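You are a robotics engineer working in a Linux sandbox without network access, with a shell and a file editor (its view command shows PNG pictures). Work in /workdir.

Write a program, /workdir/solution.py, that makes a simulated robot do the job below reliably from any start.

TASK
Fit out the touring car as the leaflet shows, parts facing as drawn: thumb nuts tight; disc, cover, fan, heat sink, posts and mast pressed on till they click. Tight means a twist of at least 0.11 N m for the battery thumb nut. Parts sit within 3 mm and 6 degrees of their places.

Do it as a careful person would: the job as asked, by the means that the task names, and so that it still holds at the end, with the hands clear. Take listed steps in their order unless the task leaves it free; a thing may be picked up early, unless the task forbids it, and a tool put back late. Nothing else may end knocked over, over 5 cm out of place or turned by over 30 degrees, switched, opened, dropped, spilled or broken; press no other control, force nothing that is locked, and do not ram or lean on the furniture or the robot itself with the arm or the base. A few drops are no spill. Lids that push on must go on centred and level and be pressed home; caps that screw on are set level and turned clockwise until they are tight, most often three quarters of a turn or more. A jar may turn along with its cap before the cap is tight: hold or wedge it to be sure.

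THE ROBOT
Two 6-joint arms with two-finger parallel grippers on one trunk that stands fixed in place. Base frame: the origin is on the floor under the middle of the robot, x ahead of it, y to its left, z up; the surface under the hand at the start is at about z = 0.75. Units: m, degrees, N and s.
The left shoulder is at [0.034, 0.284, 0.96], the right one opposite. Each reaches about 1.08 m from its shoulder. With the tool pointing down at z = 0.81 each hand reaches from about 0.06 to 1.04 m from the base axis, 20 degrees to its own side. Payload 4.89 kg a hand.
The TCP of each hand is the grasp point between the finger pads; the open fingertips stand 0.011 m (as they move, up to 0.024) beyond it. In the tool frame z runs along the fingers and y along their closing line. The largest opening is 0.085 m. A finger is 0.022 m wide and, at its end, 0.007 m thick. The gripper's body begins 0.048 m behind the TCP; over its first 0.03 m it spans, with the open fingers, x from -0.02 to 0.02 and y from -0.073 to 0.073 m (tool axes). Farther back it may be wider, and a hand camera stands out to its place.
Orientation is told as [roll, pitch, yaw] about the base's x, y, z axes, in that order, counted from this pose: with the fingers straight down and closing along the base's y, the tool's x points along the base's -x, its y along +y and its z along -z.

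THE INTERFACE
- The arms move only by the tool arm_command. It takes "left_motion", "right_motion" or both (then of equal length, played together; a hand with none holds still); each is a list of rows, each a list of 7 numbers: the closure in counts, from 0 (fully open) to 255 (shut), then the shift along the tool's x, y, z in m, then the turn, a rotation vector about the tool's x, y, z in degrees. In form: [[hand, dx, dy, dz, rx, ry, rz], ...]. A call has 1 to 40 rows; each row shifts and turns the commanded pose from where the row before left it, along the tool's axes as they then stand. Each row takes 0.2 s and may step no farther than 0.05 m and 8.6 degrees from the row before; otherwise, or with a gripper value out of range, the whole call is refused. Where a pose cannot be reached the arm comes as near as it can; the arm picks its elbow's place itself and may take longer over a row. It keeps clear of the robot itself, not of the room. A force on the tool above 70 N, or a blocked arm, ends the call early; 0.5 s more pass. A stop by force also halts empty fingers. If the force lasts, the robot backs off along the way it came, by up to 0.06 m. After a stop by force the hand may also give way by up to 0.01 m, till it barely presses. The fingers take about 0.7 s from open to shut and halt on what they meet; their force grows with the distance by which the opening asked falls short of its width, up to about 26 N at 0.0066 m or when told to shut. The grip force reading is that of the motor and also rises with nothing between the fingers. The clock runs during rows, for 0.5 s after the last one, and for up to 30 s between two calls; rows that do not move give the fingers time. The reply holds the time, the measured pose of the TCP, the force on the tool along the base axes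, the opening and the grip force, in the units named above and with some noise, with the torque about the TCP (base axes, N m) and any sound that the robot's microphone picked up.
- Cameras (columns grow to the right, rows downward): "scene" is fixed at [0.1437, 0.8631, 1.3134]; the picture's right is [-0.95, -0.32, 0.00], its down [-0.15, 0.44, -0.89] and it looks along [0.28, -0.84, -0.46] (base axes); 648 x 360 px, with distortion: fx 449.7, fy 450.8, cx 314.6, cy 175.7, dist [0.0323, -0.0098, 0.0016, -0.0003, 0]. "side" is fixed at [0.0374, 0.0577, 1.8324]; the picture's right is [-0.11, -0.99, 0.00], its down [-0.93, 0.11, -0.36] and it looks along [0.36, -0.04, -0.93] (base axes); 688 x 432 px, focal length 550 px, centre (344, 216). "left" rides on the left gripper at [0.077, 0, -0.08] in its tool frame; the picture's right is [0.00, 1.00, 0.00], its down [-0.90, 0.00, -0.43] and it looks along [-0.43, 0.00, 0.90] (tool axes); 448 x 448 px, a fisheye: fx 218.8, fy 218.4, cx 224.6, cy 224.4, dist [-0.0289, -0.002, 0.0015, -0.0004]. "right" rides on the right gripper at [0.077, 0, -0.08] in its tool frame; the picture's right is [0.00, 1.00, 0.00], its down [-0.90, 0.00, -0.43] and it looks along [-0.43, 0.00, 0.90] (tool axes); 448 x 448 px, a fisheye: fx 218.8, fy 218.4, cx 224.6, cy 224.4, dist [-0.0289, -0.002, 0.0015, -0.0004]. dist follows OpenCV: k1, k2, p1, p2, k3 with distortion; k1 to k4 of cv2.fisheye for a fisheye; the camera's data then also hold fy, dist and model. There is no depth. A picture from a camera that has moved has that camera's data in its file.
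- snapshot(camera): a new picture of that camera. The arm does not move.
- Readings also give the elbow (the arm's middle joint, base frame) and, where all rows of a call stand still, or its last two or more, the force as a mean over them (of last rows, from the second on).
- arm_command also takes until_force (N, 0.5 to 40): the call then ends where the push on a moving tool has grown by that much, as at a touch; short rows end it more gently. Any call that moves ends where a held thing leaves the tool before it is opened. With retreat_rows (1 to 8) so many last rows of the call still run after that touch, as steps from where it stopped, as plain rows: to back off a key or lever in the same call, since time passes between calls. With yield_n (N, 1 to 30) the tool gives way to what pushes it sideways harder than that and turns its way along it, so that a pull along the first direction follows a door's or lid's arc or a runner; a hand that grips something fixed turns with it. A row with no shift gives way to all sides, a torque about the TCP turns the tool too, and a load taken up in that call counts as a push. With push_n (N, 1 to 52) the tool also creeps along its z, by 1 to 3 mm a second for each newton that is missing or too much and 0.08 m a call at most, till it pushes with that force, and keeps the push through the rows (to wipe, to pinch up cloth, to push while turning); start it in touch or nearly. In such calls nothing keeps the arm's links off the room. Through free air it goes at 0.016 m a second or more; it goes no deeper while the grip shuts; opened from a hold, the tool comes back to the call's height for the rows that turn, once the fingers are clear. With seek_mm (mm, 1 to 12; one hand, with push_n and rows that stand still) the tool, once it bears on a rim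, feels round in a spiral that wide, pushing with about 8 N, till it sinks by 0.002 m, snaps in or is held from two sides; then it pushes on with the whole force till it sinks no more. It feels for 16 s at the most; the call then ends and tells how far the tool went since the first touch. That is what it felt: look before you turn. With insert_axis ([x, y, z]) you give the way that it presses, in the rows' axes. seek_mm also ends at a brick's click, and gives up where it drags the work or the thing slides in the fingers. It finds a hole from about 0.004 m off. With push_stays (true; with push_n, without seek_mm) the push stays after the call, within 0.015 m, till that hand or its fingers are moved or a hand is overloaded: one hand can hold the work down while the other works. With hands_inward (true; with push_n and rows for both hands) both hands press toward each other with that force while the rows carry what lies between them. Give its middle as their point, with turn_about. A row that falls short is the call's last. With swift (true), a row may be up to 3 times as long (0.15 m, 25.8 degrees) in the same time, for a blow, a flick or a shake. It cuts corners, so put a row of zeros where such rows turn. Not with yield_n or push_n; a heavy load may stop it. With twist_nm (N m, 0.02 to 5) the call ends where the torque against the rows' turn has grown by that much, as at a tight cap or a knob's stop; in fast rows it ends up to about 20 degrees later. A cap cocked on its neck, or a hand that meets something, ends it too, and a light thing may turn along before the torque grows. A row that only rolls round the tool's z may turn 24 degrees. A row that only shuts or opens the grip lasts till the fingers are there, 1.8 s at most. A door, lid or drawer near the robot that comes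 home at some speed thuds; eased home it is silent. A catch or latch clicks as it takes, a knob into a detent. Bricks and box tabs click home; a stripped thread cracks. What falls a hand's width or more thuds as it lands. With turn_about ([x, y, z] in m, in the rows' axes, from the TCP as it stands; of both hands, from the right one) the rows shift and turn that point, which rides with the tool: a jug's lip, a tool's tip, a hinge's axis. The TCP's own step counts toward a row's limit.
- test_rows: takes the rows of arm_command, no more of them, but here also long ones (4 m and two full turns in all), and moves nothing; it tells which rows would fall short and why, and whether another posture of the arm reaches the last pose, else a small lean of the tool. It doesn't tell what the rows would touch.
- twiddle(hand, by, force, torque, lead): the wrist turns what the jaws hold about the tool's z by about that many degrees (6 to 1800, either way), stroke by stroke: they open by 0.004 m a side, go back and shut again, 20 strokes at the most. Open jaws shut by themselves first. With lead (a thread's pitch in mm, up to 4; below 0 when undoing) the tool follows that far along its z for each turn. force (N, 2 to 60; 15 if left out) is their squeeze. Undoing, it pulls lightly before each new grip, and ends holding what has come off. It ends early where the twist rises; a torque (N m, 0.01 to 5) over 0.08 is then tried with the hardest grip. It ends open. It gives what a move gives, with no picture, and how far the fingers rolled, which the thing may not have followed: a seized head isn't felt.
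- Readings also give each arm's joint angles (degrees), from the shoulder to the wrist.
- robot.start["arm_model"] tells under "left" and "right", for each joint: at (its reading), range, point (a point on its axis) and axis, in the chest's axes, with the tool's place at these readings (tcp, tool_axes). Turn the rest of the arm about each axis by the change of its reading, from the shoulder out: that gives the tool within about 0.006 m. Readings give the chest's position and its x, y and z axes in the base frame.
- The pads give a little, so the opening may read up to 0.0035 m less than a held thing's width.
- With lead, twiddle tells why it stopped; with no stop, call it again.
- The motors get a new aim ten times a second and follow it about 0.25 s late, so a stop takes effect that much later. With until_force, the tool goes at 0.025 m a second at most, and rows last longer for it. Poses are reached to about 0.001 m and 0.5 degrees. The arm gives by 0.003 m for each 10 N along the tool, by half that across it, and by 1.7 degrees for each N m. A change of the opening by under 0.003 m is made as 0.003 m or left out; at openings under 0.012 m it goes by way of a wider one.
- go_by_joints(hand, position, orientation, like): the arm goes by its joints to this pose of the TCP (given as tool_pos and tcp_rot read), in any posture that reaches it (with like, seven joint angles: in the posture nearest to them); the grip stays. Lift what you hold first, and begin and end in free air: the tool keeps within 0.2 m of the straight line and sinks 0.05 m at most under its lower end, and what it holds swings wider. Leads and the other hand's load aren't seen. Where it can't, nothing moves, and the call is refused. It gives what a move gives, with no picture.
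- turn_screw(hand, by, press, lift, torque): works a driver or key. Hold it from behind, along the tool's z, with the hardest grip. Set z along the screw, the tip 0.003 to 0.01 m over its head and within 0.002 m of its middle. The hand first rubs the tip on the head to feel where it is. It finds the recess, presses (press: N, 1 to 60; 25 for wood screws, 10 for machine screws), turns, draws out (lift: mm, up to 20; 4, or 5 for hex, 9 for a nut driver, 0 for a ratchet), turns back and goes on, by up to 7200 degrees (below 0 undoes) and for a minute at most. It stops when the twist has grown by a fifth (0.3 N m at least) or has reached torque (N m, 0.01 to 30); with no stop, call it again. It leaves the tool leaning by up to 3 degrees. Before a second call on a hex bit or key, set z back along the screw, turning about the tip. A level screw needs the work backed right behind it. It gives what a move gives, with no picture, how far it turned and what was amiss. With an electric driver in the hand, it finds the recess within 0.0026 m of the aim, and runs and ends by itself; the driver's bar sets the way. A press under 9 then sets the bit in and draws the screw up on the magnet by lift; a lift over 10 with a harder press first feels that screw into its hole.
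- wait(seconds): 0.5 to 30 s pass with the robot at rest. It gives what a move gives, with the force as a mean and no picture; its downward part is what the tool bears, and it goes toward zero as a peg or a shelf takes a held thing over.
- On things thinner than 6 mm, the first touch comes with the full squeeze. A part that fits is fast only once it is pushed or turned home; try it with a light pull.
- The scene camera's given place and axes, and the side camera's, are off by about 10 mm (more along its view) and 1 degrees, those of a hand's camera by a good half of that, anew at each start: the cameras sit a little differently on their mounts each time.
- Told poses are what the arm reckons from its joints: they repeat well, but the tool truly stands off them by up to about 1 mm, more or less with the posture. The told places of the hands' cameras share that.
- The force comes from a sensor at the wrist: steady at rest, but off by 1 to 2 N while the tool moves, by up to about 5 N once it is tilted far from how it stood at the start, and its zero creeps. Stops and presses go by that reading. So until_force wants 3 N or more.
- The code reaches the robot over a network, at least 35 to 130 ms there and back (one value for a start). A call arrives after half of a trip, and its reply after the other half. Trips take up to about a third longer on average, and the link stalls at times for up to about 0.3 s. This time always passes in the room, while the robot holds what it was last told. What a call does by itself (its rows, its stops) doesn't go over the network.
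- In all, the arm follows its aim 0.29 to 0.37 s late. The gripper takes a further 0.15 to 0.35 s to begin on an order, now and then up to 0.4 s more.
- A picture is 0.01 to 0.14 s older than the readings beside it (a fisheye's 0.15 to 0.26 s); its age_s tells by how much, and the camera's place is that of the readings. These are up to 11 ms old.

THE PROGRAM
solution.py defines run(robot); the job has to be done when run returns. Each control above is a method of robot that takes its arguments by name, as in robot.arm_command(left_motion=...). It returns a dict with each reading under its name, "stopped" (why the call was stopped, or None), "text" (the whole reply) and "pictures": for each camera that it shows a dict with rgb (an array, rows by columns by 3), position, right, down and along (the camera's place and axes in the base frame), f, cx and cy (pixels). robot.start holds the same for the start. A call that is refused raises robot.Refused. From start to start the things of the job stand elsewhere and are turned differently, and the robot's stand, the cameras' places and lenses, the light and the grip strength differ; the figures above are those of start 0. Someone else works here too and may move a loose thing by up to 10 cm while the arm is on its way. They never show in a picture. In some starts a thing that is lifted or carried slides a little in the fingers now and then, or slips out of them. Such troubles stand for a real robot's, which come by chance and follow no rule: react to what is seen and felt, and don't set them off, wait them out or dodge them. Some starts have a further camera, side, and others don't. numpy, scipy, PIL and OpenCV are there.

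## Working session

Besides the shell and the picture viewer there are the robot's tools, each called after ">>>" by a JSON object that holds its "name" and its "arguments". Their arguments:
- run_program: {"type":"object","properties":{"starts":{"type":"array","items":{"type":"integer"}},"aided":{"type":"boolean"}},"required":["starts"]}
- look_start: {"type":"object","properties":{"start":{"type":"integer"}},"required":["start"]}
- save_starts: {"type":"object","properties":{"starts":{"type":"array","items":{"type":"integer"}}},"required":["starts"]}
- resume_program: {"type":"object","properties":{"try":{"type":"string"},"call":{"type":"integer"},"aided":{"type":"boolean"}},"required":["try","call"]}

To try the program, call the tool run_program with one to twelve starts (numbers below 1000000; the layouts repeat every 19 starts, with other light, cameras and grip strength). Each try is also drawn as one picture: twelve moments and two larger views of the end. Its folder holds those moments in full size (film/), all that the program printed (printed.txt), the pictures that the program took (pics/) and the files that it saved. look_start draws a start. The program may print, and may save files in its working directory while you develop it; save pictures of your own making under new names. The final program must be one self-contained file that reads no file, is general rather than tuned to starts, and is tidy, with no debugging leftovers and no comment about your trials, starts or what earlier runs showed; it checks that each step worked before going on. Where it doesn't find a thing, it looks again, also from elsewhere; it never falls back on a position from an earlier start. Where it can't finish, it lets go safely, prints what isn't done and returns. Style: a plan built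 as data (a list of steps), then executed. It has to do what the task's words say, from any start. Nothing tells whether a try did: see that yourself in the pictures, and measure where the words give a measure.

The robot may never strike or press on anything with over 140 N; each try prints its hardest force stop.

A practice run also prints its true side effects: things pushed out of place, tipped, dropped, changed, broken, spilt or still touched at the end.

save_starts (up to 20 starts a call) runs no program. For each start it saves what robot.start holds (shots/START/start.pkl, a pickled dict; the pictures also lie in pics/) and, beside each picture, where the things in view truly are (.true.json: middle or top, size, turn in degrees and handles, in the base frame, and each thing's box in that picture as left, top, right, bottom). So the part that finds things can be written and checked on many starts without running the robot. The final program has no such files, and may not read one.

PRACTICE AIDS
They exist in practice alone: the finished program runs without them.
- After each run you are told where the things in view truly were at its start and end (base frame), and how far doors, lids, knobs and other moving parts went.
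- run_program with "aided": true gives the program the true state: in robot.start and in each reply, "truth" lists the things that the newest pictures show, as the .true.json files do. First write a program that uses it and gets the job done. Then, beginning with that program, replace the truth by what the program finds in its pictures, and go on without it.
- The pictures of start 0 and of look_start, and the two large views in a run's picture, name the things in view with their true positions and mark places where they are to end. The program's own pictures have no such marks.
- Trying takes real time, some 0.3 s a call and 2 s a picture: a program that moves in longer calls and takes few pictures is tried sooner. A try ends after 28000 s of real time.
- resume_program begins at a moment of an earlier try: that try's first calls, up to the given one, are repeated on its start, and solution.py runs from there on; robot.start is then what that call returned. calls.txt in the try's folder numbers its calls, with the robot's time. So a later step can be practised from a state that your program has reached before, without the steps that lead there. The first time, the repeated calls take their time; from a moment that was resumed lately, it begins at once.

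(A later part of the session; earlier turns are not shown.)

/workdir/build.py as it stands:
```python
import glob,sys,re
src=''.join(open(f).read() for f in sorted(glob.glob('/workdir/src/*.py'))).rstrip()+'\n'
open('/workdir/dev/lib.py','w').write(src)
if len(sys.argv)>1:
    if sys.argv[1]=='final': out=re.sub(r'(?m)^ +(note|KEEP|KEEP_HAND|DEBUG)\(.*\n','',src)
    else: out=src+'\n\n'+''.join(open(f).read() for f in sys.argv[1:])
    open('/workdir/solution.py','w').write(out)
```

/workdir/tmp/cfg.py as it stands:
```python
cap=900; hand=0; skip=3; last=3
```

```bash
cd /workdir; cut -c1-170 runs/034_start4001/log.txt; cut -c1-170 runs/034_start4009/log.txt
```

```text
56 60 left agreement 0.70 glare [np.float64(0.0), np.float64(0.0007075095663265306)]
103 121 right agreement 0.77 glare [np.float64(0.0), np.float64(0.0007075095663265306)]
110 168 route ok
112 175 parked 45 135 [-1.3  0.  -0.1]
116 185 route ok
118 192 parked 60 150 [-0.1 -0.4 -0.2]
118 192 missing []
118 192 motor
118 192 speed controller
118 192 receiver
118 192 servo
128 209   seen 0.30 odds 0.3 [ 126. -128.    6.] [ -1.   2. 168.]
214 315   seen 0.27 odds 0.1 [-275.8  183.5   10.7] [ -86.    2. -177.]
293 403   TROUBLE it cannot be made out 
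303 440   seen 0.29 odds 0.4 [-286.9  185.2    7.5] [-91.   5.   2.]
393 558   seen 0.32 odds 0.3 [ 125.8 -128.2    5.7] [ -2.   1. 168.]
393 558   misfit 172.8 -43.8 168.0 
399 558   grip left seats=True c1.3 2/0 w40+10/7 to [72.  36.  49.5] [0. 0. 0.]
405 570   took: left 0.3 width 40.0/40.0 0.5 f38.3
410 588       > until_force=4 z=78.3 F=[-0. -1.  2.] w=40.0 TOUCH 
410 588   at [-0.3 -0.5  1.9] w40.0 f38.3
422 606   near 0.44 325 free 0.47 381
422 606   seen 0.47 odds 0.8 [72.5 35.7 50.9] [-1. -1. -0.]
422 606   misfit 0.5 1.4 1.1 
422 606 heat sink
422 606 halted
422 606 end cpu 109 ['333956', '232204']
56 56 left agreement 0.73 glare [np.float64(0.023288026147959183), np.float64(0.0005131935586734694)]
103 114 right agreement 0.77 glare [np.float64(0.023288026147959183), np.float64(0.0005131935586734694)]
109 160 stuck there is no free way
111 168 parked 45 135 [-0.3 -0.8  0.3]
114 178 stuck there is no free way
116 186 parked 60 150 [ 0.1 -0.8  0.2]
116 186 missing []
116 186 motor
116 186 speed controller
116 186 receiver
116 186 servo
126 202   seen 0.50 odds 1.0 [ 217.9 -146.2    4.6] [-1. -0. 58.]
126 202   misfit 233.4 -44.9 57.6 
132 202   grip left seats=True c0.2 1/0 w20+10/10 to [72.  36.  49.5] [0. 0. 0.]
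138 215   took: left 0.4 width 19.9/20.0 -0.2 f26.4
143 228       > until_force=4 z=67.8 F=[1. 0. 1.] w=19.9 TOUCH 
143 228   at [-0.2 -0.2  0.5] w19.9 f25.7
155 244   near 0.53 360 free 0.53 348
155 244   seen 0.53 odds 0.7 [72.4 35.9 50.2] [ 0. -0. -1.]
155 244   misfit 0.4 0.7 0.8 
155 244 heat sink
155 244 halted
155 244 end cpu 45 ['333496', '214072']
```

```bash
cd /workdir; echo "cap=3500; hand=0" > tmp/cfg.py; python3 build.py final; python3 tmp/lint.py; awk 'length>120' solution.py | head; grep -nE 'note\(|KEEP|DEBUG|traceback|show_pose|open\(' solution.py; python3 -m py_compile solution.py && cp solution.py final_v10.py && rm -rf src_v10 && cp -r src src_v10; wc solution.py; diff final_v9.py final_v10.py | head -90
```

```text
unused globals {'run'}
unused local find_leaflet {'row'}
unused def __post_init__
unused local pose {'hold'}
unused def __str__
attrs never read set()
  2552  14767 122902 solution.py
1309c1309
<             if fit.support < least:
---
>             if fit.support < least - part.faintness:
1329c1329,1332
<     """One part, where and how plainly it was last seen, and the finds, grips and lifts that came to nothing."""
---
>     """One part, where and how plainly it was last seen, and the finds, grips and lifts that came to nothing.
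> 
>     A dark part on the dark mat shows few edges, so each vain search allows it to be fainter.
>     """
1332a1336
>     faintness: float = 0.0
1465c1469
<     def route(self, goal, opening=None, load=None, before=()):
---
>     def route(self, goal, opening=None, load=None, before=(), wide_berth=True):
1472c1476
<         beside, last = self.other_links(), self.joints(goal, slack=4)
---
>         beside, last = self.other_links() if wide_berth else None, self.joints(goal, slack=4)
2028a2033
>         """Take an arm out of the way. If need be, it passes the other one as closely as the robot allows."""
2030c2035,2040
<             arm.follow(self.planners[arm].route(arm.base @ PARKS[arm.side]))
---
>             planner, goal = self.planners[arm], arm.base @ PARKS[arm.side]
>             try:
>                 way = planner.route(goal)
>             except Trouble:
>                 way = planner.route(goal, wide_berth=False)
>             arm.follow(way)
2124c2134
<         fit = finder.locate(part.pose)
---
>         fit, least = finder.locate(part.pose), SEEN - part.faintness
2127c2137
<             if near.support > SEEN and (near.score > fit.score - 30 or overlaps(part.kind, fit.pose, finder.things)):
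---
>             if near.support > least and (near.score > fit.score - 30 or overlaps(part.kind, fit.pose, finder.things)):
2129c2139
<         if fit.support < SEEN:
---
>         if fit.support < least:
2154c2164
<                     return
---
>                     return True
2157c2167
<         raise Trouble("it is nowhere to be seen")
---
>         return False
2310c2320,2322
<             cell.search(part)
---
>             if not cell.search(part):
>                 break
>         part.faintness = min(part.faintness + 0.04, 0.12)
```

>>> {"name": "run_program", "arguments": {"starts": [4010,4011,4012,4013,4014,4015,4016,4017,4018,4019]}}

```text
start 4010: the program ran to its end; ended at 2979 s after 1535 calls; force stops 0; side effects: none; picture: runs/035_start4010/film.png
truly, at the start (base frame, m): car servo middle [0.495, 0.229, 0.786], turned -103.0 degrees; car receiver middle [0.713, 0.211, 0.766], turned 14.0 degrees; car speed controller middle [0.719, 0.283, 0.76], turned -102.0 degrees; car motor middle [0.556, -0.407, 0.768], turned 104.0 degrees; race battery middle [0.552, -0.197, 0.778], turned 28.0 degrees; battery strap middle [0.433, -0.1, 0.772], turned -90.0 degrees; foam bumper middle [0.425, 0.175, 0.775], turned 0.0 degrees; bumper plate middle [0.495, -0.004, 0.772], turned 13.0 degrees; lap transponder middle [0.493, -0.286, 0.772], turned 101.0 degrees; servo disc middle [0.58, 0.234, 0.77], turned 103.0 degrees; receiver cover middle [0.614, 0.304, 0.772], turned 66.0 degrees; cooling fan middle [0.72, 0.333, 0.762], turned 90.0 degrees; motor heat sink middle [0.657, -0.378, 0.767], turned -124.0 degrees; battery thumb nut middle [0.468, -0.17, 0.771], turned 103.0 degrees; battery thumb nut middle [0.348,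 -0.009, 0.755], turned -8.0 degrees; body shell post middle [0.49, 0.358, 0.773], turned -11.0 degrees
truly, at the end (base frame, m): car servo middle [0.557, 0.097, 0.815], turned -90.0 degrees; car receiver middle [0.557, 0.046, 0.803], turned -90.0 degrees; car speed controller middle [0.557, 0.0, 0.805], turned -89.0 degrees; car motor middle [0.567, -0.048, 0.813], turned -90.0 degrees; race battery middle [0.626, 0.025, 0.807], turned -90.0 degrees; battery strap middle [0.626, 0.025, 0.826], turned -90.0 degrees; foam bumper middle [0.592, 0.217, 0.804], turned -89.0 degrees; bumper plate middle [0.592, 0.209, 0.819], turned 90.0 degrees; lap transponder middle [0.628, 0.11, 0.801], turned 90.0 degrees; servo disc middle [0.557, 0.107, 0.836], turned 95.0 degrees; receiver cover middle [0.557, 0.046, 0.809], turned 90.0 degrees; cooling fan middle [0.72, 0.333, 0.762], turned 90.0 degrees; motor heat sink middle [0.561, -0.048, 0.83], turned -90.0 degrees; battery thumb nut middle [0.626, -0.035, 0.829], turned 57.0 degrees; battery thumb nut middle [0.626, 0.085, 0.829], turned -31.0 degrees; body shell post middle [0.622, 0.209, 0.839], turned 88.0 degrees
seated: the motor at x = -73, y = 32 mm on the car
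seated: the speed controller at x = -25, y = 36 mm on the car
seated: the receiver at x = 21, y = 36 mm on the car
seated: the servo at x = 72, y = 36 mm on the car
clicked on: the heat sink at x = -73, y = 32 mm on the car
fan: it cannot be made out
fan: the right hand has no room to grip it
fan: the fingers did not close on it
fan: the fingers did not close on it
fan: the fingers did not close on it
fan: the left hand has no room to grip it
fan: the right hand has no room to grip it
clicked on: the cover at x = 21, y = 36 mm on the car
clicked on: the disc at x = 81.8, y = 36 mm on the car
seated: the foam bumper at x = 191.6, y = 0 mm on the car
transponder: the right hand has no room to grip it
seated: the transponder at x = 85, y = -36 mm on the car
seated: the battery at x = 0, y = -33 mm on the car
seated: the bumper plate at x = 184, y = 0 mm on the car
seated: the strap at x = 0, y = -33 mm on the car
tight: the thumb nut at x = 60, y = -33 mm on the car
tight: the thumb nut at x = -60, y = -33 mm on the car
clicked on: the mast at x = -87, y = -49 mm on the car
clicked on: the post at x = 184, y = 30 mm on the car
clicked on: the post at x = 184, y = -30 mm on the car
clicked on: the post at x = -150, y = 28 mm on the car
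clicked on: the post at x = -150, y = -28 mm on the car
fan: the left hand has no room to grip it
fan: the right hand has no room to grip it
fan: the left hand has no room to grip it
fan: the right hand has no room to grip it
fan: the left hand has no room to grip it
fan: the right hand has no room to grip it
fan: the left hand has no room to grip it
not done: the fan at x = -25, y = 36 mm on the car

start 4011: the program ran to its end; ended at 2009 s after 990 calls; force stops 0; side effects: none; picture: runs/035_start4011/film.png
truly, at the start (base frame, m): car servo middle [0.586, 0.272, 0.786], turned 155.0 degrees; car receiver middle [0.582, 0.344, 0.774], turned -139.0 degrees; car speed controller middle [0.802, 0.313, 0.76], turned -15.0 degrees; car motor middle [0.811, -0.204, 0.768], turned 63.0 degrees; race battery middle [0.606, -0.315, 0.778], turned -91.0 degrees; battery strap middle [0.467, -0.154, 0.772], turned -89.0 degrees; foam bumper middle [0.453, 0.18, 0.775], turned -154.0 degrees; bumper plate middle [0.471, -0.013, 0.772], turned -17.0 degrees; lap transponder middle [0.503, -0.297, 0.772], turned 31.0 degrees; servo disc middle [0.749, 0.358, 0.77], turned 178.0 degrees; receiver cover middle [0.732, 0.284, 0.772], turned 110.0 degrees; cooling fan middle [0.541, 0.217, 0.771], turned -102.0 degrees; motor heat sink middle [0.749, -0.174, 0.774], turned 93.0 degrees; battery thumb nut middle [0.516, -0.178, 0.771], turned -15.0 degrees; battery thumb nut middle [0.422, -0.167, 0.755], turned 173.0 degrees; body shell post middle [0.533, 0.313, 0.773], turned -82.0 degrees
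truly, at the end (base frame, m): car servo middle [0.607, 0.097, 0.815], turned -90.0 degrees; car receiver middle [0.607, 0.046, 0.803], turned -90.0 degrees; car speed controller middle [0.607, 0.0, 0.805], turned -90.0 degrees; car motor middle [0.616, -0.048, 0.813], turned -90.0 degrees; race battery middle [0.675, 0.024, 0.807], turned -90.0 degrees; battery strap middle [0.676, 0.025, 0.826], turned -90.0 degrees; foam bumper middle [0.643, 0.217, 0.804], turned -90.0 degrees; bumper plate middle [0.642, 0.209, 0.819], turned -90.0 degrees; lap transponder middle [0.679, 0.11, 0.801], turned 90.0 degrees; servo disc middle [0.607, 0.107, 0.836], turned 153.0 degrees; receiver cover middle [0.607, 0.046, 0.809], turned 90.0 degrees; cooling fan middle [0.607, 0.0, 0.819], turned -90.0 degrees; motor heat sink middle [0.611, -0.048, 0.83], turned 90.0 degrees; battery thumb nut middle [0.676, 0.085, 0.829], turned -77.0 degrees; battery thumb nut middle [0.676, -0.035, 0.829], turned 126.0 degrees; body shell post middle [0.613, 0.209, 0.839], turned 21.0 degrees
seated: the motor at x = -73, y = 32 mm on the car
seated: the speed controller at x = -25, y = 36 mm on the car
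seated: the receiver at x = 21, y = 36 mm on the car
seated: the servo at x = 72, y = 36 mm on the car
clicked on: the heat sink at x = -73, y = 32 mm on the car
clicked on: the fan at x = -25, y = 36 mm on the car
clicked on: the cover at x = 21, y = 36 mm on the car
clicked on: the disc at x = 81.8, y = 36 mm on the car
seated: the foam bumper at x = 191.6, y = 0 mm on the car
seated: the transponder at x = 85, y = -36 mm on the car
seated: the battery at x = 0, y = -33 mm on the car
seated: the bumper plate at x = 184, y = 0 mm on the car
seated: the strap at x = 0, y = -33 mm on the car
tight: the thumb nut at x = 60, y = -33 mm on the car
tight: the thumb nut at x = -60, y = -33 mm on the car
clicked on: the mast at x = -87, y = -49 mm on the car
post: the fingers did not close on it
clicked on: the post at x = 184, y = 30 mm on the car
clicked on: the post at x = 184, y = -30 mm on the car
clicked on: the post at x = -150, y = 28 mm on the car
clicked on: the post at x = -150, y = -28 mm on the car
all parts are fitted

start 4012: the program ran to its end; ended at 2291 s after 1172 calls; force stops 0; side effects: none; picture: runs/035_start4012/film.png
truly, at the start (base frame, m): car servo middle [0.842, 0.066, 0.77], turned 94.0 degrees; car receiver middle [0.449, -0.005, 0.758], turned -124.0 degrees; car speed controller middle [0.775, 0.181, 0.776], turned -27.0 degrees; car motor middle [0.457, -0.241, 0.768], turned -162.0 degrees; race battery middle [0.799, -0.356, 0.778], turned 10.0 degrees; battery strap middle [0.556, -0.191, 0.772], turned 93.0 degrees; foam bumper middle [0.479, 0.207, 0.769], turned -179.0 degrees; bumper plate middle [0.482, 0.052, 0.769], turned -108.0 degrees; lap transponder middle [0.667, -0.437, 0.758], turned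 -10.0 degrees; servo disc middle [0.746, 0.261, 0.77], turned 92.0 degrees; receiver cover middle [0.833, 0.152, 0.756], turned -29.0 degrees; cooling fan middle [0.826, 0.254, 0.755], turned 168.0 degrees; motor heat sink middle [0.509, -0.358, 0.774], turned -75.0 degrees; battery thumb nut middle [0.599, -0.236, 0.771], turned -73.0 degrees; battery thumb nut middle [0.477, -0.312, 0.755], turned -161.0 degrees; body shell post middle [0.554, 0.292, 0.773], turned 10.0 degrees
truly, at the end (base frame, m): car servo middle [0.657, 0.046, 0.815], turned -90.0 degrees; car receiver middle [0.657, -0.004, 0.803], turned -90.0 degrees; car speed controller middle [0.657, -0.051, 0.805], turned -90.0 degrees; car motor middle [0.666, -0.098, 0.813], turned -90.0 degrees; race battery middle [0.726, -0.025, 0.807], turned -90.0 degrees; battery strap middle [0.726, -0.025, 0.826], turned 90.0 degrees; foam bumper middle [0.693, 0.167, 0.804], turned -90.0 degrees; bumper plate middle [0.692, 0.159, 0.819], turned -90.0 degrees; lap transponder middle [0.729, 0.06, 0.801], turned 90.0 degrees; servo disc middle [0.657, 0.056, 0.836], turned 66.0 degrees; receiver cover middle [0.657, -0.004, 0.809], turned -90.0 degrees; cooling fan middle [0.657, -0.051, 0.819], turned 91.0 degrees; motor heat sink middle [0.661, -0.098, 0.83], turned 90.0 degrees; battery thumb nut middle [0.726, 0.035, 0.829], turned -114.0 degrees; battery thumb nut middle [0.726, -0.085, 0.829], turned -146.0 degrees; body shell post middle [0.721, -0.175, 0.865], turned -176.0 degrees
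seated: the motor at x = -73, y = 32 mm on the car
seated: the speed controller at x = -25, y = 36 mm on the car
seated: the receiver at x = 21, y = 36 mm on the car
seated: the servo at x = 72, y = 36 mm on the car
clicked on: the heat sink at x = -73, y = 32 mm on the car
clicked on: the fan at x = -25, y = 36 mm on the car
clicked on: the cover at x = 21, y = 36 mm on the car
clicked on: the disc at x = 81.8, y = 36 mm on the car
foam bumper: it slipped out of the fingers
foam bumper: it did not go in
seated: the foam bumper at x = 191.6, y = 0 mm on the car
seated: the transponder at x = 85, y = -36 mm on the car
seated: the battery at x = 0, y = -33 mm on the car
seated: the bumper plate at x = 184, y = 0 mm on the car
seated: the strap at x = 0, y = -33 mm on the car
tight: the thumb nut at x = 60, y = -33 mm on the car
tight: the thumb nut at x = -60, y = -33 mm on the car
clicked on: the mast at x = -87, y = -49 mm on the car
clicked on: the post at x = 184, y = 30 mm on the car
clicked on: the post at x = 184, y = -30 mm on the car
clicked on: the post at x = -150, y = 28 mm on the car
clicked on: the post at x = -150, y = -28 mm on the car
all parts are fitted

start 4013: the program ran to its end; ended at 2197 s after 1250 calls; force stops 0; side effects: none; picture: runs/035_start4013/film.png
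truly, at the start (base frame, m): car servo middle [0.794, 0.317, 0.786], turned 91.0 degrees; car receiver middle [0.663, 0.277, 0.774], turned 87.0 degrees; car speed controller middle [0.491, 0.143, 0.776], turned -79.0 degrees; car motor middle [0.494, -0.272, 0.784], turned 115.0 degrees; race battery middle [0.483, -0.182, 0.777], turned -5.0 degrees; battery strap middle [0.65, -0.417, 0.772], turned 0.0 degrees; foam bumper middle [0.466, 0.024, 0.759], turned -2.0 degrees; bumper plate middle [0.557, -0.048, 0.772], turned -57.0 degrees; lap transponder middle [0.798, -0.455, 0.756], turned -169.0 degrees; servo disc middle [0.794, 0.179, 0.77], turned -66.0 degrees; receiver cover middle [0.755, 0.242, 0.772], turned 6.0 degrees; cooling fan middle [0.597, 0.054, 0.771], turned -70.0 degrees; motor heat sink middle [0.526, -0.41, 0.774], turned 66.0 degrees; battery thumb nut middle [0.587, -0.171, 0.771], turned -134.0 degrees; battery thumb nut middle [0.71, -0.351, 0.771], turned -16.0 degrees; body shell post middle [0.579, 0.289, 0.773], turned 12.0 degrees
truly, at the end (base frame, m): car servo middle [0.657, 0.046, 0.815], turned -90.0 degrees; car receiver middle [0.657, -0.005, 0.803], turned 90.0 degrees; car speed controller middle [0.657, -0.051, 0.805], turned -90.0 degrees; car motor middle [0.666, -0.098, 0.813], turned -90.0 degrees; race battery middle [0.726, -0.025, 0.807], turned -90.0 degrees; battery strap middle [0.726, -0.025, 0.826], turned 90.0 degrees; foam bumper middle [0.693, 0.166, 0.804], turned -90.0 degrees; bumper plate middle [0.692, 0.159, 0.819], turned -90.0 degrees; lap transponder middle [0.729, 0.06, 0.801], turned -90.0 degrees; servo disc middle [0.657, 0.056, 0.836], turned -64.0 degrees; receiver cover middle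 [0.657, -0.004, 0.809], turned -90.0 degrees; cooling fan middle [0.657, -0.051, 0.819], turned 180.0 degrees; motor heat sink middle [0.661, -0.098, 0.83], turned 90.0 degrees; battery thumb nut middle [0.726, 0.035, 0.829], turned -151.0 degrees; battery thumb nut middle [0.726, -0.085, 0.829], turned 1.0 degrees; body shell post middle [0.721, -0.175, 0.865], turned 91.0 degrees
seated: the motor at x = -73, y = 32 mm on the car
seated: the speed controller at x = -25, y = 36 mm on the car
seated: the receiver at x = 21, y = 36 mm on the car
servo: the left arm did not arrive: stopped in row 11 (left hand): the held thing left the tool; the commanded pose is now the measured one
seated: the servo at x = 72, y = 36 mm on the car
clicked on: the heat sink at x = -73, y = 32 mm on the car
clicked on: the fan at x = -25, y = 36 mm on the car
clicked on: the cover at x = 21, y = 36 mm on the car
clicked on: the disc at x = 81.8, y = 36 mm on the car
foam bumper: the fingers did not close on it
foam bumper: it slipped out of the fingers
seated: the foam bumper at x = 191.6, y = 0 mm on the car
seated: the transponder at x = 85, y = -36 mm on the car
seated: the battery at x = 0, y = -33 mm on the car
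seated: the bumper plate at x = 184, y = 0 mm on the car
seated: the strap at x = 0, y = -33 mm on the car
tight: the thumb nut at x = 60, y = -33 mm on the car
tight: the thumb nut at x = -60, y = -33 mm on the car
clicked on: the mast at x = -87, y = -49 mm on the car
clicked on: the post at x = 184, y = 30 mm on the car
clicked on: the post at x = 184, y = -30 mm on the car
clicked on: the post at x = -150, y = 28 mm on the car
post: the left hand has no room to grip it
clicked on: the post at x = -150, y = -28 mm on the car
all parts are fitted

start 4014: the program ran to its end; ended at 1911 s after 1047 calls; force stops 0; side effects: none; picture: runs/035_start4014/film.png
truly, at the start (base frame, m): car servo middle [0.448, 0.28, 0.76], turned -128.0 degrees; car receiver middle [0.626, 0.186, 0.774], turned -26.0 degrees; car speed controller middle [0.591, -0.028, 0.776], turned 148.0 degrees; car motor middle [0.833, -0.315, 0.774], turned -89.0 degrees; race battery middle [0.678, -0.413, 0.778], turned 4.0 degrees; battery strap middle [0.503, -0.182, 0.772], turned -4.0 degrees; foam bumper middle [0.498, 0.125, 0.775], turned -23.0 degrees; bumper plate middle [0.467, 0.014, 0.766], turned -65.0 degrees; lap transponder middle [0.469, -0.311, 0.756], turned 116.0 degrees; servo disc middle [0.839, 0.244, 0.754], turned 44.0 degrees; receiver cover middle [0.744, 0.277, 0.772], turned -172.0 degrees; cooling fan middle [0.633, 0.272, 0.771], turned 21.0 degrees; motor heat sink middle [0.793, -0.235, 0.774], turned -84.0 degrees; battery thumb nut middle [0.635, -0.29, 0.771], turned -135.0 degrees; battery thumb nut middle [0.481, -0.379, 0.755], turned 98.0 degrees; body shell post middle [0.57, 0.24, 0.789], turned -90.0 degrees
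truly, at the end (base frame, m): car servo middle [0.657, 0.047, 0.815], turned -90.0 degrees; car receiver middle [0.657, -0.004, 0.803], turned -90.0 degrees; car speed controller middle [0.657, -0.05, 0.805], turned 90.0 degrees; car motor middle [0.666, -0.098, 0.813], turned -89.0 degrees; race battery middle [0.726, -0.025, 0.807], turned -90.0 degrees; battery strap middle [0.726, -0.025, 0.826], turned 90.0 degrees; foam bumper middle [0.692, 0.167, 0.804], turned -91.0 degrees; bumper plate middle [0.692, 0.159, 0.819], turned -91.0 degrees; lap transponder middle [0.729, 0.06, 0.801], turned 90.0 degrees; servo disc middle [0.657, 0.057, 0.836], turned 35.0 degrees; receiver cover middle [0.657, -0.004, 0.809], turned 90.0 degrees; cooling fan middle [0.657, -0.05, 0.819], turned 0.0 degrees; motor heat sink middle [0.661, -0.098, 0.83], turned -90.0 degrees; battery thumb nut middle [0.726, 0.035, 0.829], turned -92.0 degrees; battery thumb nut middle [0.726, -0.085, 0.829], turned 105.0 degrees; body shell post middle [0.662, 0.159, 0.839], turned -110.0 degrees
seated: the motor at x = -73, y = 32 mm on the car
seated: the speed controller at x = -25, y = 36 mm on the car
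seated: the receiver at x = 21, y = 36 mm on the car
seated: the servo at x = 72, y = 36 mm on the car
clicked on: the heat sink at x = -73, y = 32 mm on the car
clicked on: the fan at x = -25, y = 36 mm on the car
clicked on: the cover at x = 21, y = 36 mm on the car
clicked on: the disc at x = 81.8, y = 36 mm on the car
seated: the foam bumper at x = 191.6, y = 0 mm on the car
seated: the transponder at x = 85, y = -36 mm on the car
seated: the battery at x = 0, y = -33 mm on the car
seated: the bumper plate at x = 184, y = 0 mm on the car
seated: the strap at x = 0, y = -33 mm on the car
tight: the thumb nut at x = 60, y = -33 mm on the car
tight: the thumb nut at x = -60, y = -33 mm on the car
clicked on: the mast at x = -87, y = -49 mm on the car
clicked on: the post at x = 184, y = 30 mm on the car
clicked on: the post at x = 184, y = -30 mm on the car
clicked on: the post at x = -150, y = 28 mm on the car
post: the left hand has no room to grip it
clicked on: the post at x = -150, y = -28 mm on the car
all parts are fitted

start 4015: the program ran to its end; ended at 2071 s after 1093 calls; force stops 0; side effects: none; picture: runs/035_start4015/film.png
truly, at the start (base frame, m): car servo middle [0.557, 0.372, 0.786], turned -61.0 degrees; car receiver middle [0.373, 0.171, 0.758], turned -175.0 degrees; car speed controller middle [0.712, 0.27, 0.771], turned -53.0 degrees; car motor middle [0.354, -0.012, 0.768], turned -7.0 degrees; race battery middle [0.552, -0.364, 0.772], turned -101.0 degrees; battery strap middle [0.66, -0.129, 0.772], turned -157.0 degrees; foam bumper middle [0.425, 0.225, 0.775], turned 0.0 degrees; bumper plate middle [0.422, 0.086, 0.772], turned -45.0 degrees; lap transponder middle [0.488, -0.36, 0.756], turned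 151.0 degrees; servo disc middle [0.738, 0.417, 0.754], turned -19.0 degrees; receiver cover middle [0.729, 0.354, 0.756], turned -159.0 degrees; cooling fan middle [0.525, 0.42, 0.771], turned -90.0 degrees; motor heat sink middle [0.715, -0.213, 0.766], turned 171.0 degrees; battery thumb nut middle [0.505, -0.107, 0.771], turned -164.0 degrees; battery thumb nut middle [0.632, -0.313, 0.771], turned 96.0 degrees; body shell post middle [0.455, 0.347, 0.773], turned 121.0 degrees
truly, at the end (base frame, m): car servo middle [0.557, 0.147, 0.815], turned -90.0 degrees; car receiver middle [0.557, 0.096, 0.803], turned -90.0 degrees; car speed controller middle [0.557, 0.05, 0.805], turned -90.0 degrees; car motor middle [0.566, 0.002, 0.813], turned -90.0 degrees; race battery middle [0.626, 0.076, 0.807], turned -90.0 degrees; battery strap middle [0.625, 0.075, 0.826], turned -90.0 degrees; foam bumper middle [0.592, 0.267, 0.804], turned -89.0 degrees; bumper plate middle [0.592, 0.259, 0.819], turned 91.0 degrees; lap transponder middle [0.629, 0.16, 0.801], turned 90.0 degrees; servo disc middle [0.557, 0.157, 0.836], turned -45.0 degrees; receiver cover middle [0.557, 0.096, 0.809], turned -90.0 degrees; cooling fan middle [0.557, 0.05, 0.819], turned -180.0 degrees; motor heat sink middle [0.561, 0.002, 0.83], turned -90.0 degrees; battery thumb nut middle [0.626, 0.135, 0.829], turned 135.0 degrees; battery thumb nut middle [0.626, 0.015, 0.829], turned 89.0 degrees; body shell post middle [0.622, 0.259, 0.839], turned 43.0 degrees
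seated: the motor at x = -73, y = 32 mm on the car
seated: the speed controller at x = -25, y = 36 mm on the car
receiver: it did not go in
seated: the receiver at x = 21, y = 36 mm on the car
seated: the servo at x = 72, y = 36 mm on the car
clicked on: the heat sink at x = -73, y = 32 mm on the car
clicked on: the fan at x = -25, y = 36 mm on the car
clicked on: the cover at x = 21, y = 36 mm on the car
clicked on: the disc at x = 81.8, y = 36 mm on the car
seated: the foam bumper at x = 191.6, y = 0 mm on the car
transponder: it did not go in
transponder: it did not go in
seated: the transponder at x = 85, y = -36 mm on the car
seated: the battery at x = 0, y = -33 mm on the car
seated: the bumper plate at x = 184, y = 0 mm on the car
seated: the strap at x = 0, y = -33 mm on the car
tight: the thumb nut at x = 60, y = -33 mm on the car
tight: the thumb nut at x = -60, y = -33 mm on the car
clicked on: the mast at x = -87, y = -49 mm on the car
clicked on: the post at x = 184, y = 30 mm on the car
clicked on: the post at x = 184, y = -30 mm on the car
clicked on: the post at x = -150, y = 28 mm on the car
clicked on: the post at x = -150, y = -28 mm on the car
all parts are fitted

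start 4016: the program ran to its end; ended at 2162 s after 1162 calls; force stops 0; side effects: none; picture: runs/035_start4016/film.png
truly, at the start (base frame, m): car servo middle [0.829, 0.224, 0.77], turned 127.0 degrees; car receiver middle [0.646, 0.277, 0.774], turned 6.0 degrees; car speed controller middle [0.596, -0.101, 0.776], turned -107.0 degrees; car motor middle [0.733, -0.24, 0.784], turned 84.0 degrees; race battery middle [0.498, -0.386, 0.778], turned -113.0 degrees; battery strap middle [0.66, -0.399, 0.772], turned -114.0 degrees; foam bumper middle [0.462, 0.085, 0.759], turned -10.0 degrees; bumper plate middle [0.533, -0.01, 0.772], turned 0.0 degrees; lap transponder middle [0.799, -0.442, 0.762], turned -168.0 degrees; servo disc middle [0.814, 0.12, 0.754], turned 39.0 degrees; receiver cover middle [0.822, 0.304, 0.764], turned -27.0 degrees; cooling fan middle [0.736, 0.242, 0.771], turned -97.0 degrees; motor heat sink middle [0.859, -0.311, 0.758], turned 117.0 degrees; battery thumb nut middle [0.598, -0.263, 0.771], turned -176.0 degrees; battery thumb nut middle [0.522, -0.301, 0.771], turned 35.0 degrees; body shell post middle [0.595, 0.203, 0.773], turned -104.0 degrees
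truly, at the end (base frame, m): car servo middle [0.657, 0.047, 0.815], turned -90.0 degrees; car receiver middle [0.657, -0.004, 0.803], turned -90.0 degrees; car speed controller middle [0.657, -0.05, 0.805], turned -90.0 degrees; car motor middle [0.666, -0.098, 0.813], turned -90.0 degrees; race battery middle [0.725, -0.025, 0.807], turned -90.0 degrees; battery strap middle [0.726, -0.026, 0.826], turned -90.0 degrees; foam bumper middle [0.693, 0.166, 0.804], turned -90.0 degrees; bumper plate middle [0.693, 0.158, 0.819], turned 90.0 degrees; lap transponder middle [0.729, 0.06, 0.801], turned -90.0 degrees; servo disc middle [0.657, 0.057, 0.836], turned 66.0 degrees; receiver cover middle [0.657, -0.004, 0.809], turned -91.0 degrees; cooling fan middle [0.657, -0.05, 0.819], turned -90.0 degrees; motor heat sink middle [0.661, -0.098, 0.83], turned -90.0 degrees; battery thumb nut middle [0.726, 0.035, 0.829], turned -171.0 degrees; battery thumb nut middle [0.726, -0.085, 0.829], turned -1.0 degrees; body shell post middle [0.663, 0.159, 0.839], turned 131.0 degrees
motor: the right arm did not arrive: stopped in row 7 (right hand): the held thing left the tool; the commanded pose is now the measured one
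seated: the motor at x = -73, y = 32 mm on the car
seated: the speed controller at x = -25, y = 36 mm on the car
seated: the receiver at x = 21, y = 36 mm on the car
seated: the servo at x = 72, y = 36 mm on the car
clicked on: the heat sink at x = -73, y = 32 mm on the car
clicked on: the fan at x = -25, y = 36 mm on the car
clicked on: the cover at x = 21, y = 36 mm on the car
clicked on: the disc at x = 81.8, y = 36 mm on the car
seated: the foam bumper at x = 191.6, y = 0 mm on the car
seated: the transponder at x = 85, y = -36 mm on the car
seated: the battery at x = 0, y = -33 mm on the car
seated: the bumper plate at x = 184, y = 0 mm on the car
seated: the strap at x = 0, y = -33 mm on the car
thumb nut: it slipped out of the fingers
tight: the thumb nut at x = 60, y = -33 mm on the car
tight: the thumb nut at x = -60, y = -33 mm on the car
clicked on: the mast at x = -87, y = -49 mm on the car
clicked on: the post at x = 184, y = 30 mm on the car
clicked on: the post at x = 184, y = -30 mm on the car
clicked on: the post at x = -150, y = 28 mm on the car
post: the left hand has no room to grip it
clicked on: the post at x = -150, y = -28 mm on the car
all parts are fitted

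start 4017: the program ran to its end; ended at 1851 s after 984 calls; force stops 0; side effects: none; picture: runs/035_start4017/film.png
truly, at the start (base frame, m): car servo middle [0.759, 0.195, 0.77], turned 103.0 degrees; car receiver middle [0.667, 0.262, 0.774], turned -10.0 degrees; car speed controller middle [0.451, -0.066, 0.776], turned -162.0 degrees; car motor middle [0.676, -0.28, 0.784], turned 108.0 degrees; race battery middle [0.476, -0.518, 0.762], turned 161.0 degrees; battery strap middle [0.556, -0.296, 0.772], turned 116.0 degrees; foam bumper middle [0.476, 0.055, 0.775], turned -96.0 degrees; bumper plate middle [0.367, 0.072, 0.756], turned -6.0 degrees; lap transponder middle [0.477, -0.376, 0.772], turned 148.0 degrees; servo disc middle [0.714, 0.19, 0.754], turned 34.0 degrees; receiver cover middle [0.721, 0.059, 0.764], turned -58.0 degrees; cooling fan middle [0.372, 0.233, 0.755], turned 19.0 degrees; motor heat sink middle [0.398, -0.256, 0.774], turned 94.0 degrees; battery thumb nut middle [0.483, -0.224, 0.771], turned -65.0 degrees; battery thumb nut middle [0.726, -0.459, 0.755], turned -90.0 degrees; body shell post middle [0.451, 0.177, 0.773], turned -85.0 degrees
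truly, at the end (base frame, m): car servo middle [0.557, -0.004, 0.815], turned -90.0 degrees; car speed controller middle [0.557, -0.101, 0.805], turned -90.0 degrees; car motor middle [0.566, -0.148, 0.813], turned -90.0 degrees; race battery middle [0.626, -0.076, 0.807], turned -90.0 degrees; battery strap middle [0.626, -0.076, 0.826], turned 91.0 degrees; foam bumper middle [0.593, 0.116, 0.804], turned -90.0 degrees; bumper plate middle [0.593, 0.108, 0.819], turned -90.0 degrees; lap transponder middle [0.629, 0.01, 0.801], turned -90.0 degrees; servo disc middle [0.557, 0.006, 0.836], turned 19.0 degrees; receiver cover middle [0.557, -0.054, 0.809], turned -90.0 degrees; cooling fan middle [0.557, -0.101, 0.819], turned -90.0 degrees; motor heat sink middle [0.561, -0.148, 0.83], turned 90.0 degrees; battery thumb nut middle [0.626, -0.015, 0.829], turned -44.0 degrees; battery thumb nut middle [0.626, -0.135, 0.829], turned -105.0 degrees; body shell post middle [0.621, -0.225, 0.865], turned 115.0 degrees; body shell post middle [0.563, 0.109, 0.839], turned 94.0 degrees
seated: the motor at x = -73, y = 32 mm on the car
seated: the speed controller at x = -25, y = 36 mm on the car
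seated: the receiver at x = 21, y = 36 mm on the car
seated: the servo at x = 72, y = 36 mm on the car
clicked on: the heat sink at x = -73, y = 32 mm on the car
clicked on: the fan at x = -25, y = 36 mm on the car
clicked on: the cover at x = 21, y = 36 mm on the car
clicked on: the disc at x = 81.8, y = 36 mm on the car
seated: the foam bumper at x = 191.6, y = 0 mm on the car
seated: the transponder at x = 85, y = -36 mm on the car
seated: the battery at x = 0, y = -33 mm on the car
seated: the bumper plate at x = 184, y = 0 mm on the car
seated: the strap at x = 0, y = -33 mm on the car
tight: the thumb nut at x = 60, y = -33 mm on the car
tight: the thumb nut at x = -60, y = -33 mm on the car
clicked on: the mast at x = -87, y = -49 mm on the car
clicked on: the post at x = 184, y = 30 mm on the car
clicked on: the post at x = 184, y = -30 mm on the car
clicked on: the post at x = -150, y = 28 mm on the car
clicked on: the post at x = -150, y = -28 mm on the car
all parts are fitted

start 4018: the program ran to its end; ended at 1973 s after 1044 calls; force stops 0; side effects: none; picture: runs/035_start4018/film.png
truly, at the start (base frame, m): car servo middle [0.695, 0.319, 0.77], turned 43.0 degrees; car receiver middle [0.692, 0.136, 0.758], turned -65.0 degrees; car speed controller middle [0.68, 0.223, 0.766], turned -105.0 degrees; car motor middle [0.467, -0.227, 0.784], turned -180.0 degrees; race battery middle [0.354, -0.297, 0.778], turned 125.0 degrees; battery strap middle [0.38, -0.143, 0.772], turned -111.0 degrees; foam bumper middle [0.322, 0.228, 0.768], turned -178.0 degrees; bumper plate middle [0.399, -0.007, 0.772], turned -154.0 degrees; lap transponder middle [0.297, -0.151, 0.756], turned 75.0 degrees; servo disc middle [0.317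, 0.323, 0.754], turned 162.0 degrees; receiver cover middle [0.483, 0.365, 0.772], turned -116.0 degrees; cooling fan middle [0.434, 0.171, 0.771], turned 1.0 degrees; motor heat sink middle [0.676, -0.337, 0.758], turned 47.0 degrees; battery thumb nut middle [0.467, -0.18, 0.771], turned 103.0 degrees; battery thumb nut middle [0.68, -0.12, 0.755], turned 90.0 degrees; body shell post middle [0.42, 0.29, 0.789], turned -90.0 degrees
truly, at the end (base frame, m): car servo middle [0.506, 0.097, 0.815], turned -90.0 degrees; car receiver middle [0.506, 0.046, 0.803], turned -90.0 degrees; car speed controller middle [0.507, 0.0, 0.805], turned -90.0 degrees; car motor middle [0.516, -0.048, 0.813], turned -90.0 degrees; race battery middle [0.576, 0.025, 0.807], turned -90.0 degrees; battery strap middle [0.576, 0.026, 0.826], turned -90.0 degrees; foam bumper middle [0.542, 0.217, 0.804], turned -90.0 degrees; bumper plate middle [0.542, 0.209, 0.819], turned -90.0 degrees; lap transponder middle [0.579, 0.11, 0.801], turned 90.0 degrees; servo disc middle [0.506, 0.107, 0.836], turned 67.0 degrees; receiver cover middle [0.507, 0.046, 0.809], turned -90.0 degrees; cooling fan middle [0.507, 0.0, 0.819], turned 90.0 degrees; motor heat sink middle [0.511, -0.048, 0.83], turned -90.0 degrees; battery thumb nut middle [0.576, -0.035, 0.829], turned 107.0 degrees; battery thumb nut middle [0.576, 0.085, 0.829], turned 91.0 degrees; body shell post middle [0.512, 0.209, 0.839], turned -82.0 degrees
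seated: the motor at x = -73, y = 32 mm on the car
seated: the speed controller at x = -25, y = 36 mm on the car
seated: the receiver at x = 21, y = 36 mm on the car
seated: the servo at x = 72, y = 36 mm on the car
clicked on: the heat sink at x = -73, y = 32 mm on the car
clicked on: the fan at x = -25, y = 36 mm on the car
clicked on: the cover at x = 21, y = 36 mm on the car
clicked on: the disc at x = 81.8, y = 36 mm on the car
foam bumper: it did not go in
seated: the foam bumper at x = 191.6, y = 0 mm on the car
seated: the transponder at x = 85, y = -36 mm on the car
seated: the battery at x = 0, y = -33 mm on the car
seated: the bumper plate at x = 184, y = 0 mm on the car
strap: it did not go in
seated: the strap at x = 0, y = -33 mm on the car
tight: the thumb nut at x = 60, y = -33 mm on the car
tight: the thumb nut at x = -60, y = -33 mm on the car
clicked on: the mast at x = -87, y = -49 mm on the car
clicked on: the post at x = 184, y = 30 mm on the car
clicked on: the post at x = 184, y = -30 mm on the car
clicked on: the post at x = -150, y = 28 mm on the car
clicked on: the post at x = -150, y = -28 mm on the car
all parts are fitted

start 4019: the program ran to its end; ended at 1986 s after 995 calls; force stops 0; side effects: none; picture: runs/035_start4019/film.png
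truly, at the start (base frame, m): car servo middle [0.841, 0.097, 0.77], turned -178.0 degrees; car receiver middle [0.785, -0.163, 0.774], turned 2.0 degrees; car speed controller middle [0.828, -0.016, 0.76], turned -64.0 degrees; car motor middle [0.569, -0.562, 0.768], turned -172.0 degrees; race battery middle [0.733, -0.463, 0.778], turned 103.0 degrees; battery strap middle [0.666, -0.302, 0.772], turned -3.0 degrees; foam bumper middle [0.492, -0.023, 0.775], turned 0.0 degrees; bumper plate middle [0.573, -0.108, 0.772], turned 83.0 degrees; lap transponder middle [0.456, -0.426, 0.756], turned -39.0 degrees; servo disc middle [0.657, 0.085, 0.77], turned 42.0 degrees; receiver cover middle [0.75, 0.179, 0.772], turned -22.0 degrees; cooling fan middle [0.473, 0.114, 0.762], turned -168.0 degrees; motor heat sink middle [0.466, -0.314, 0.758], turned 21.0 degrees; battery thumb nut middle [0.598, -0.355, 0.771], turned 125.0 degrees; battery thumb nut middle [0.512, -0.429, 0.771], turned -21.0 degrees; body shell post middle [0.577, 0.107, 0.773], turned -2.0 degrees
truly, at the end (base frame, m): car servo middle [0.657, -0.053, 0.815], turned -90.0 degrees; car receiver middle [0.657, -0.104, 0.803], turned 90.0 degrees; car speed controller middle [0.657, -0.15, 0.805], turned 90.0 degrees; car motor middle [0.666, -0.198, 0.813], turned -90.0 degrees; race battery middle [0.726, -0.125, 0.807], turned -90.0 degrees; battery strap middle [0.726, -0.125, 0.826], turned 90.0 degrees; foam bumper middle [0.693, 0.067, 0.804], turned -90.0 degrees; bumper plate middle [0.693, 0.059, 0.819], turned 90.0 degrees; lap transponder middle [0.729, -0.04, 0.801], turned 90.0 degrees; servo disc middle [0.657, -0.043, 0.836], turned 52.0 degrees; receiver cover middle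 [0.657, -0.104, 0.809], turned -90.0 degrees; cooling fan middle [0.657, -0.15, 0.819], turned -180.0 degrees; motor heat sink middle [0.661, -0.198, 0.83], turned 89.0 degrees; battery thumb nut middle [0.726, -0.065, 0.829], turned 82.0 degrees; battery thumb nut middle [0.726, -0.185, 0.829], turned -42.0 degrees; body shell post middle [0.723, 0.059, 0.839], turned 81.0 degrees
seated: the motor at x = -73, y = 32 mm on the car
seated: the speed controller at x = -25, y = 36 mm on the car
seated: the receiver at x = 21, y = 36 mm on the car
seated: the servo at x = 72, y = 36 mm on the car
clicked on: the heat sink at x = -73, y = 32 mm on the car
clicked on: the fan at x = -25, y = 36 mm on the car
clicked on: the cover at x = 21, y = 36 mm on the car
clicked on: the disc at x = 81.8, y = 36 mm on the car
seated: the foam bumper at x = 191.6, y = 0 mm on the car
seated: the transponder at x = 85, y = -36 mm on the car
seated: the battery at x = 0, y = -33 mm on the car
seated: the bumper plate at x = 184, y = 0 mm on the car
seated: the strap at x = 0, y = -33 mm on the car
tight: the thumb nut at x = 60, y = -33 mm on the car
tight: the thumb nut at x = -60, y = -33 mm on the car
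clicked on: the mast at x = -87, y = -49 mm on the car
clicked on: the post at x = 184, y = 30 mm on the car
clicked on: the post at x = 184, y = -30 mm on the car
clicked on: the post at x = -150, y = 28 mm on the car
clicked on: the post at x = -150, y = -28 mm on the car
all parts are fitted
```

```bash
cd /workdir; cat tmp/ends.py; ./py tmp/ends.py 035_4010 035_4011 035_4012 035_4013 035_4014 035_4015 035_4016 035_4017 035_4018 035_4019; ls runs/035_start4010/film
```

```text
import sys,glob,cv2,numpy as np
ims=[]
for r in sys.argv[1:]:
    f=sorted(glob.glob(f'/workdir/runs/{r.replace("_","_start")}/film/*.png'))[-1]; im=cv2.imread(f); cv2.putText(im,r,(4,14),0,.5,(0,255,255)); ims.append(im)
while len(ims)%3: ims.append(0*ims[0])
cv2.imwrite('/workdir/tmp/o.png',np.vstack([np.hstack(ims[i:i+3]) for i in range(0,len(ims),3)]))
00_0s.png
01_46s.png
02_149s.png
03_244s.png
04_379s.png
05_722s.png
06_909s.png
07_1255s.png
08_1545s.png
09_1952s.png
10_2736s.png
11_2979s.png
```

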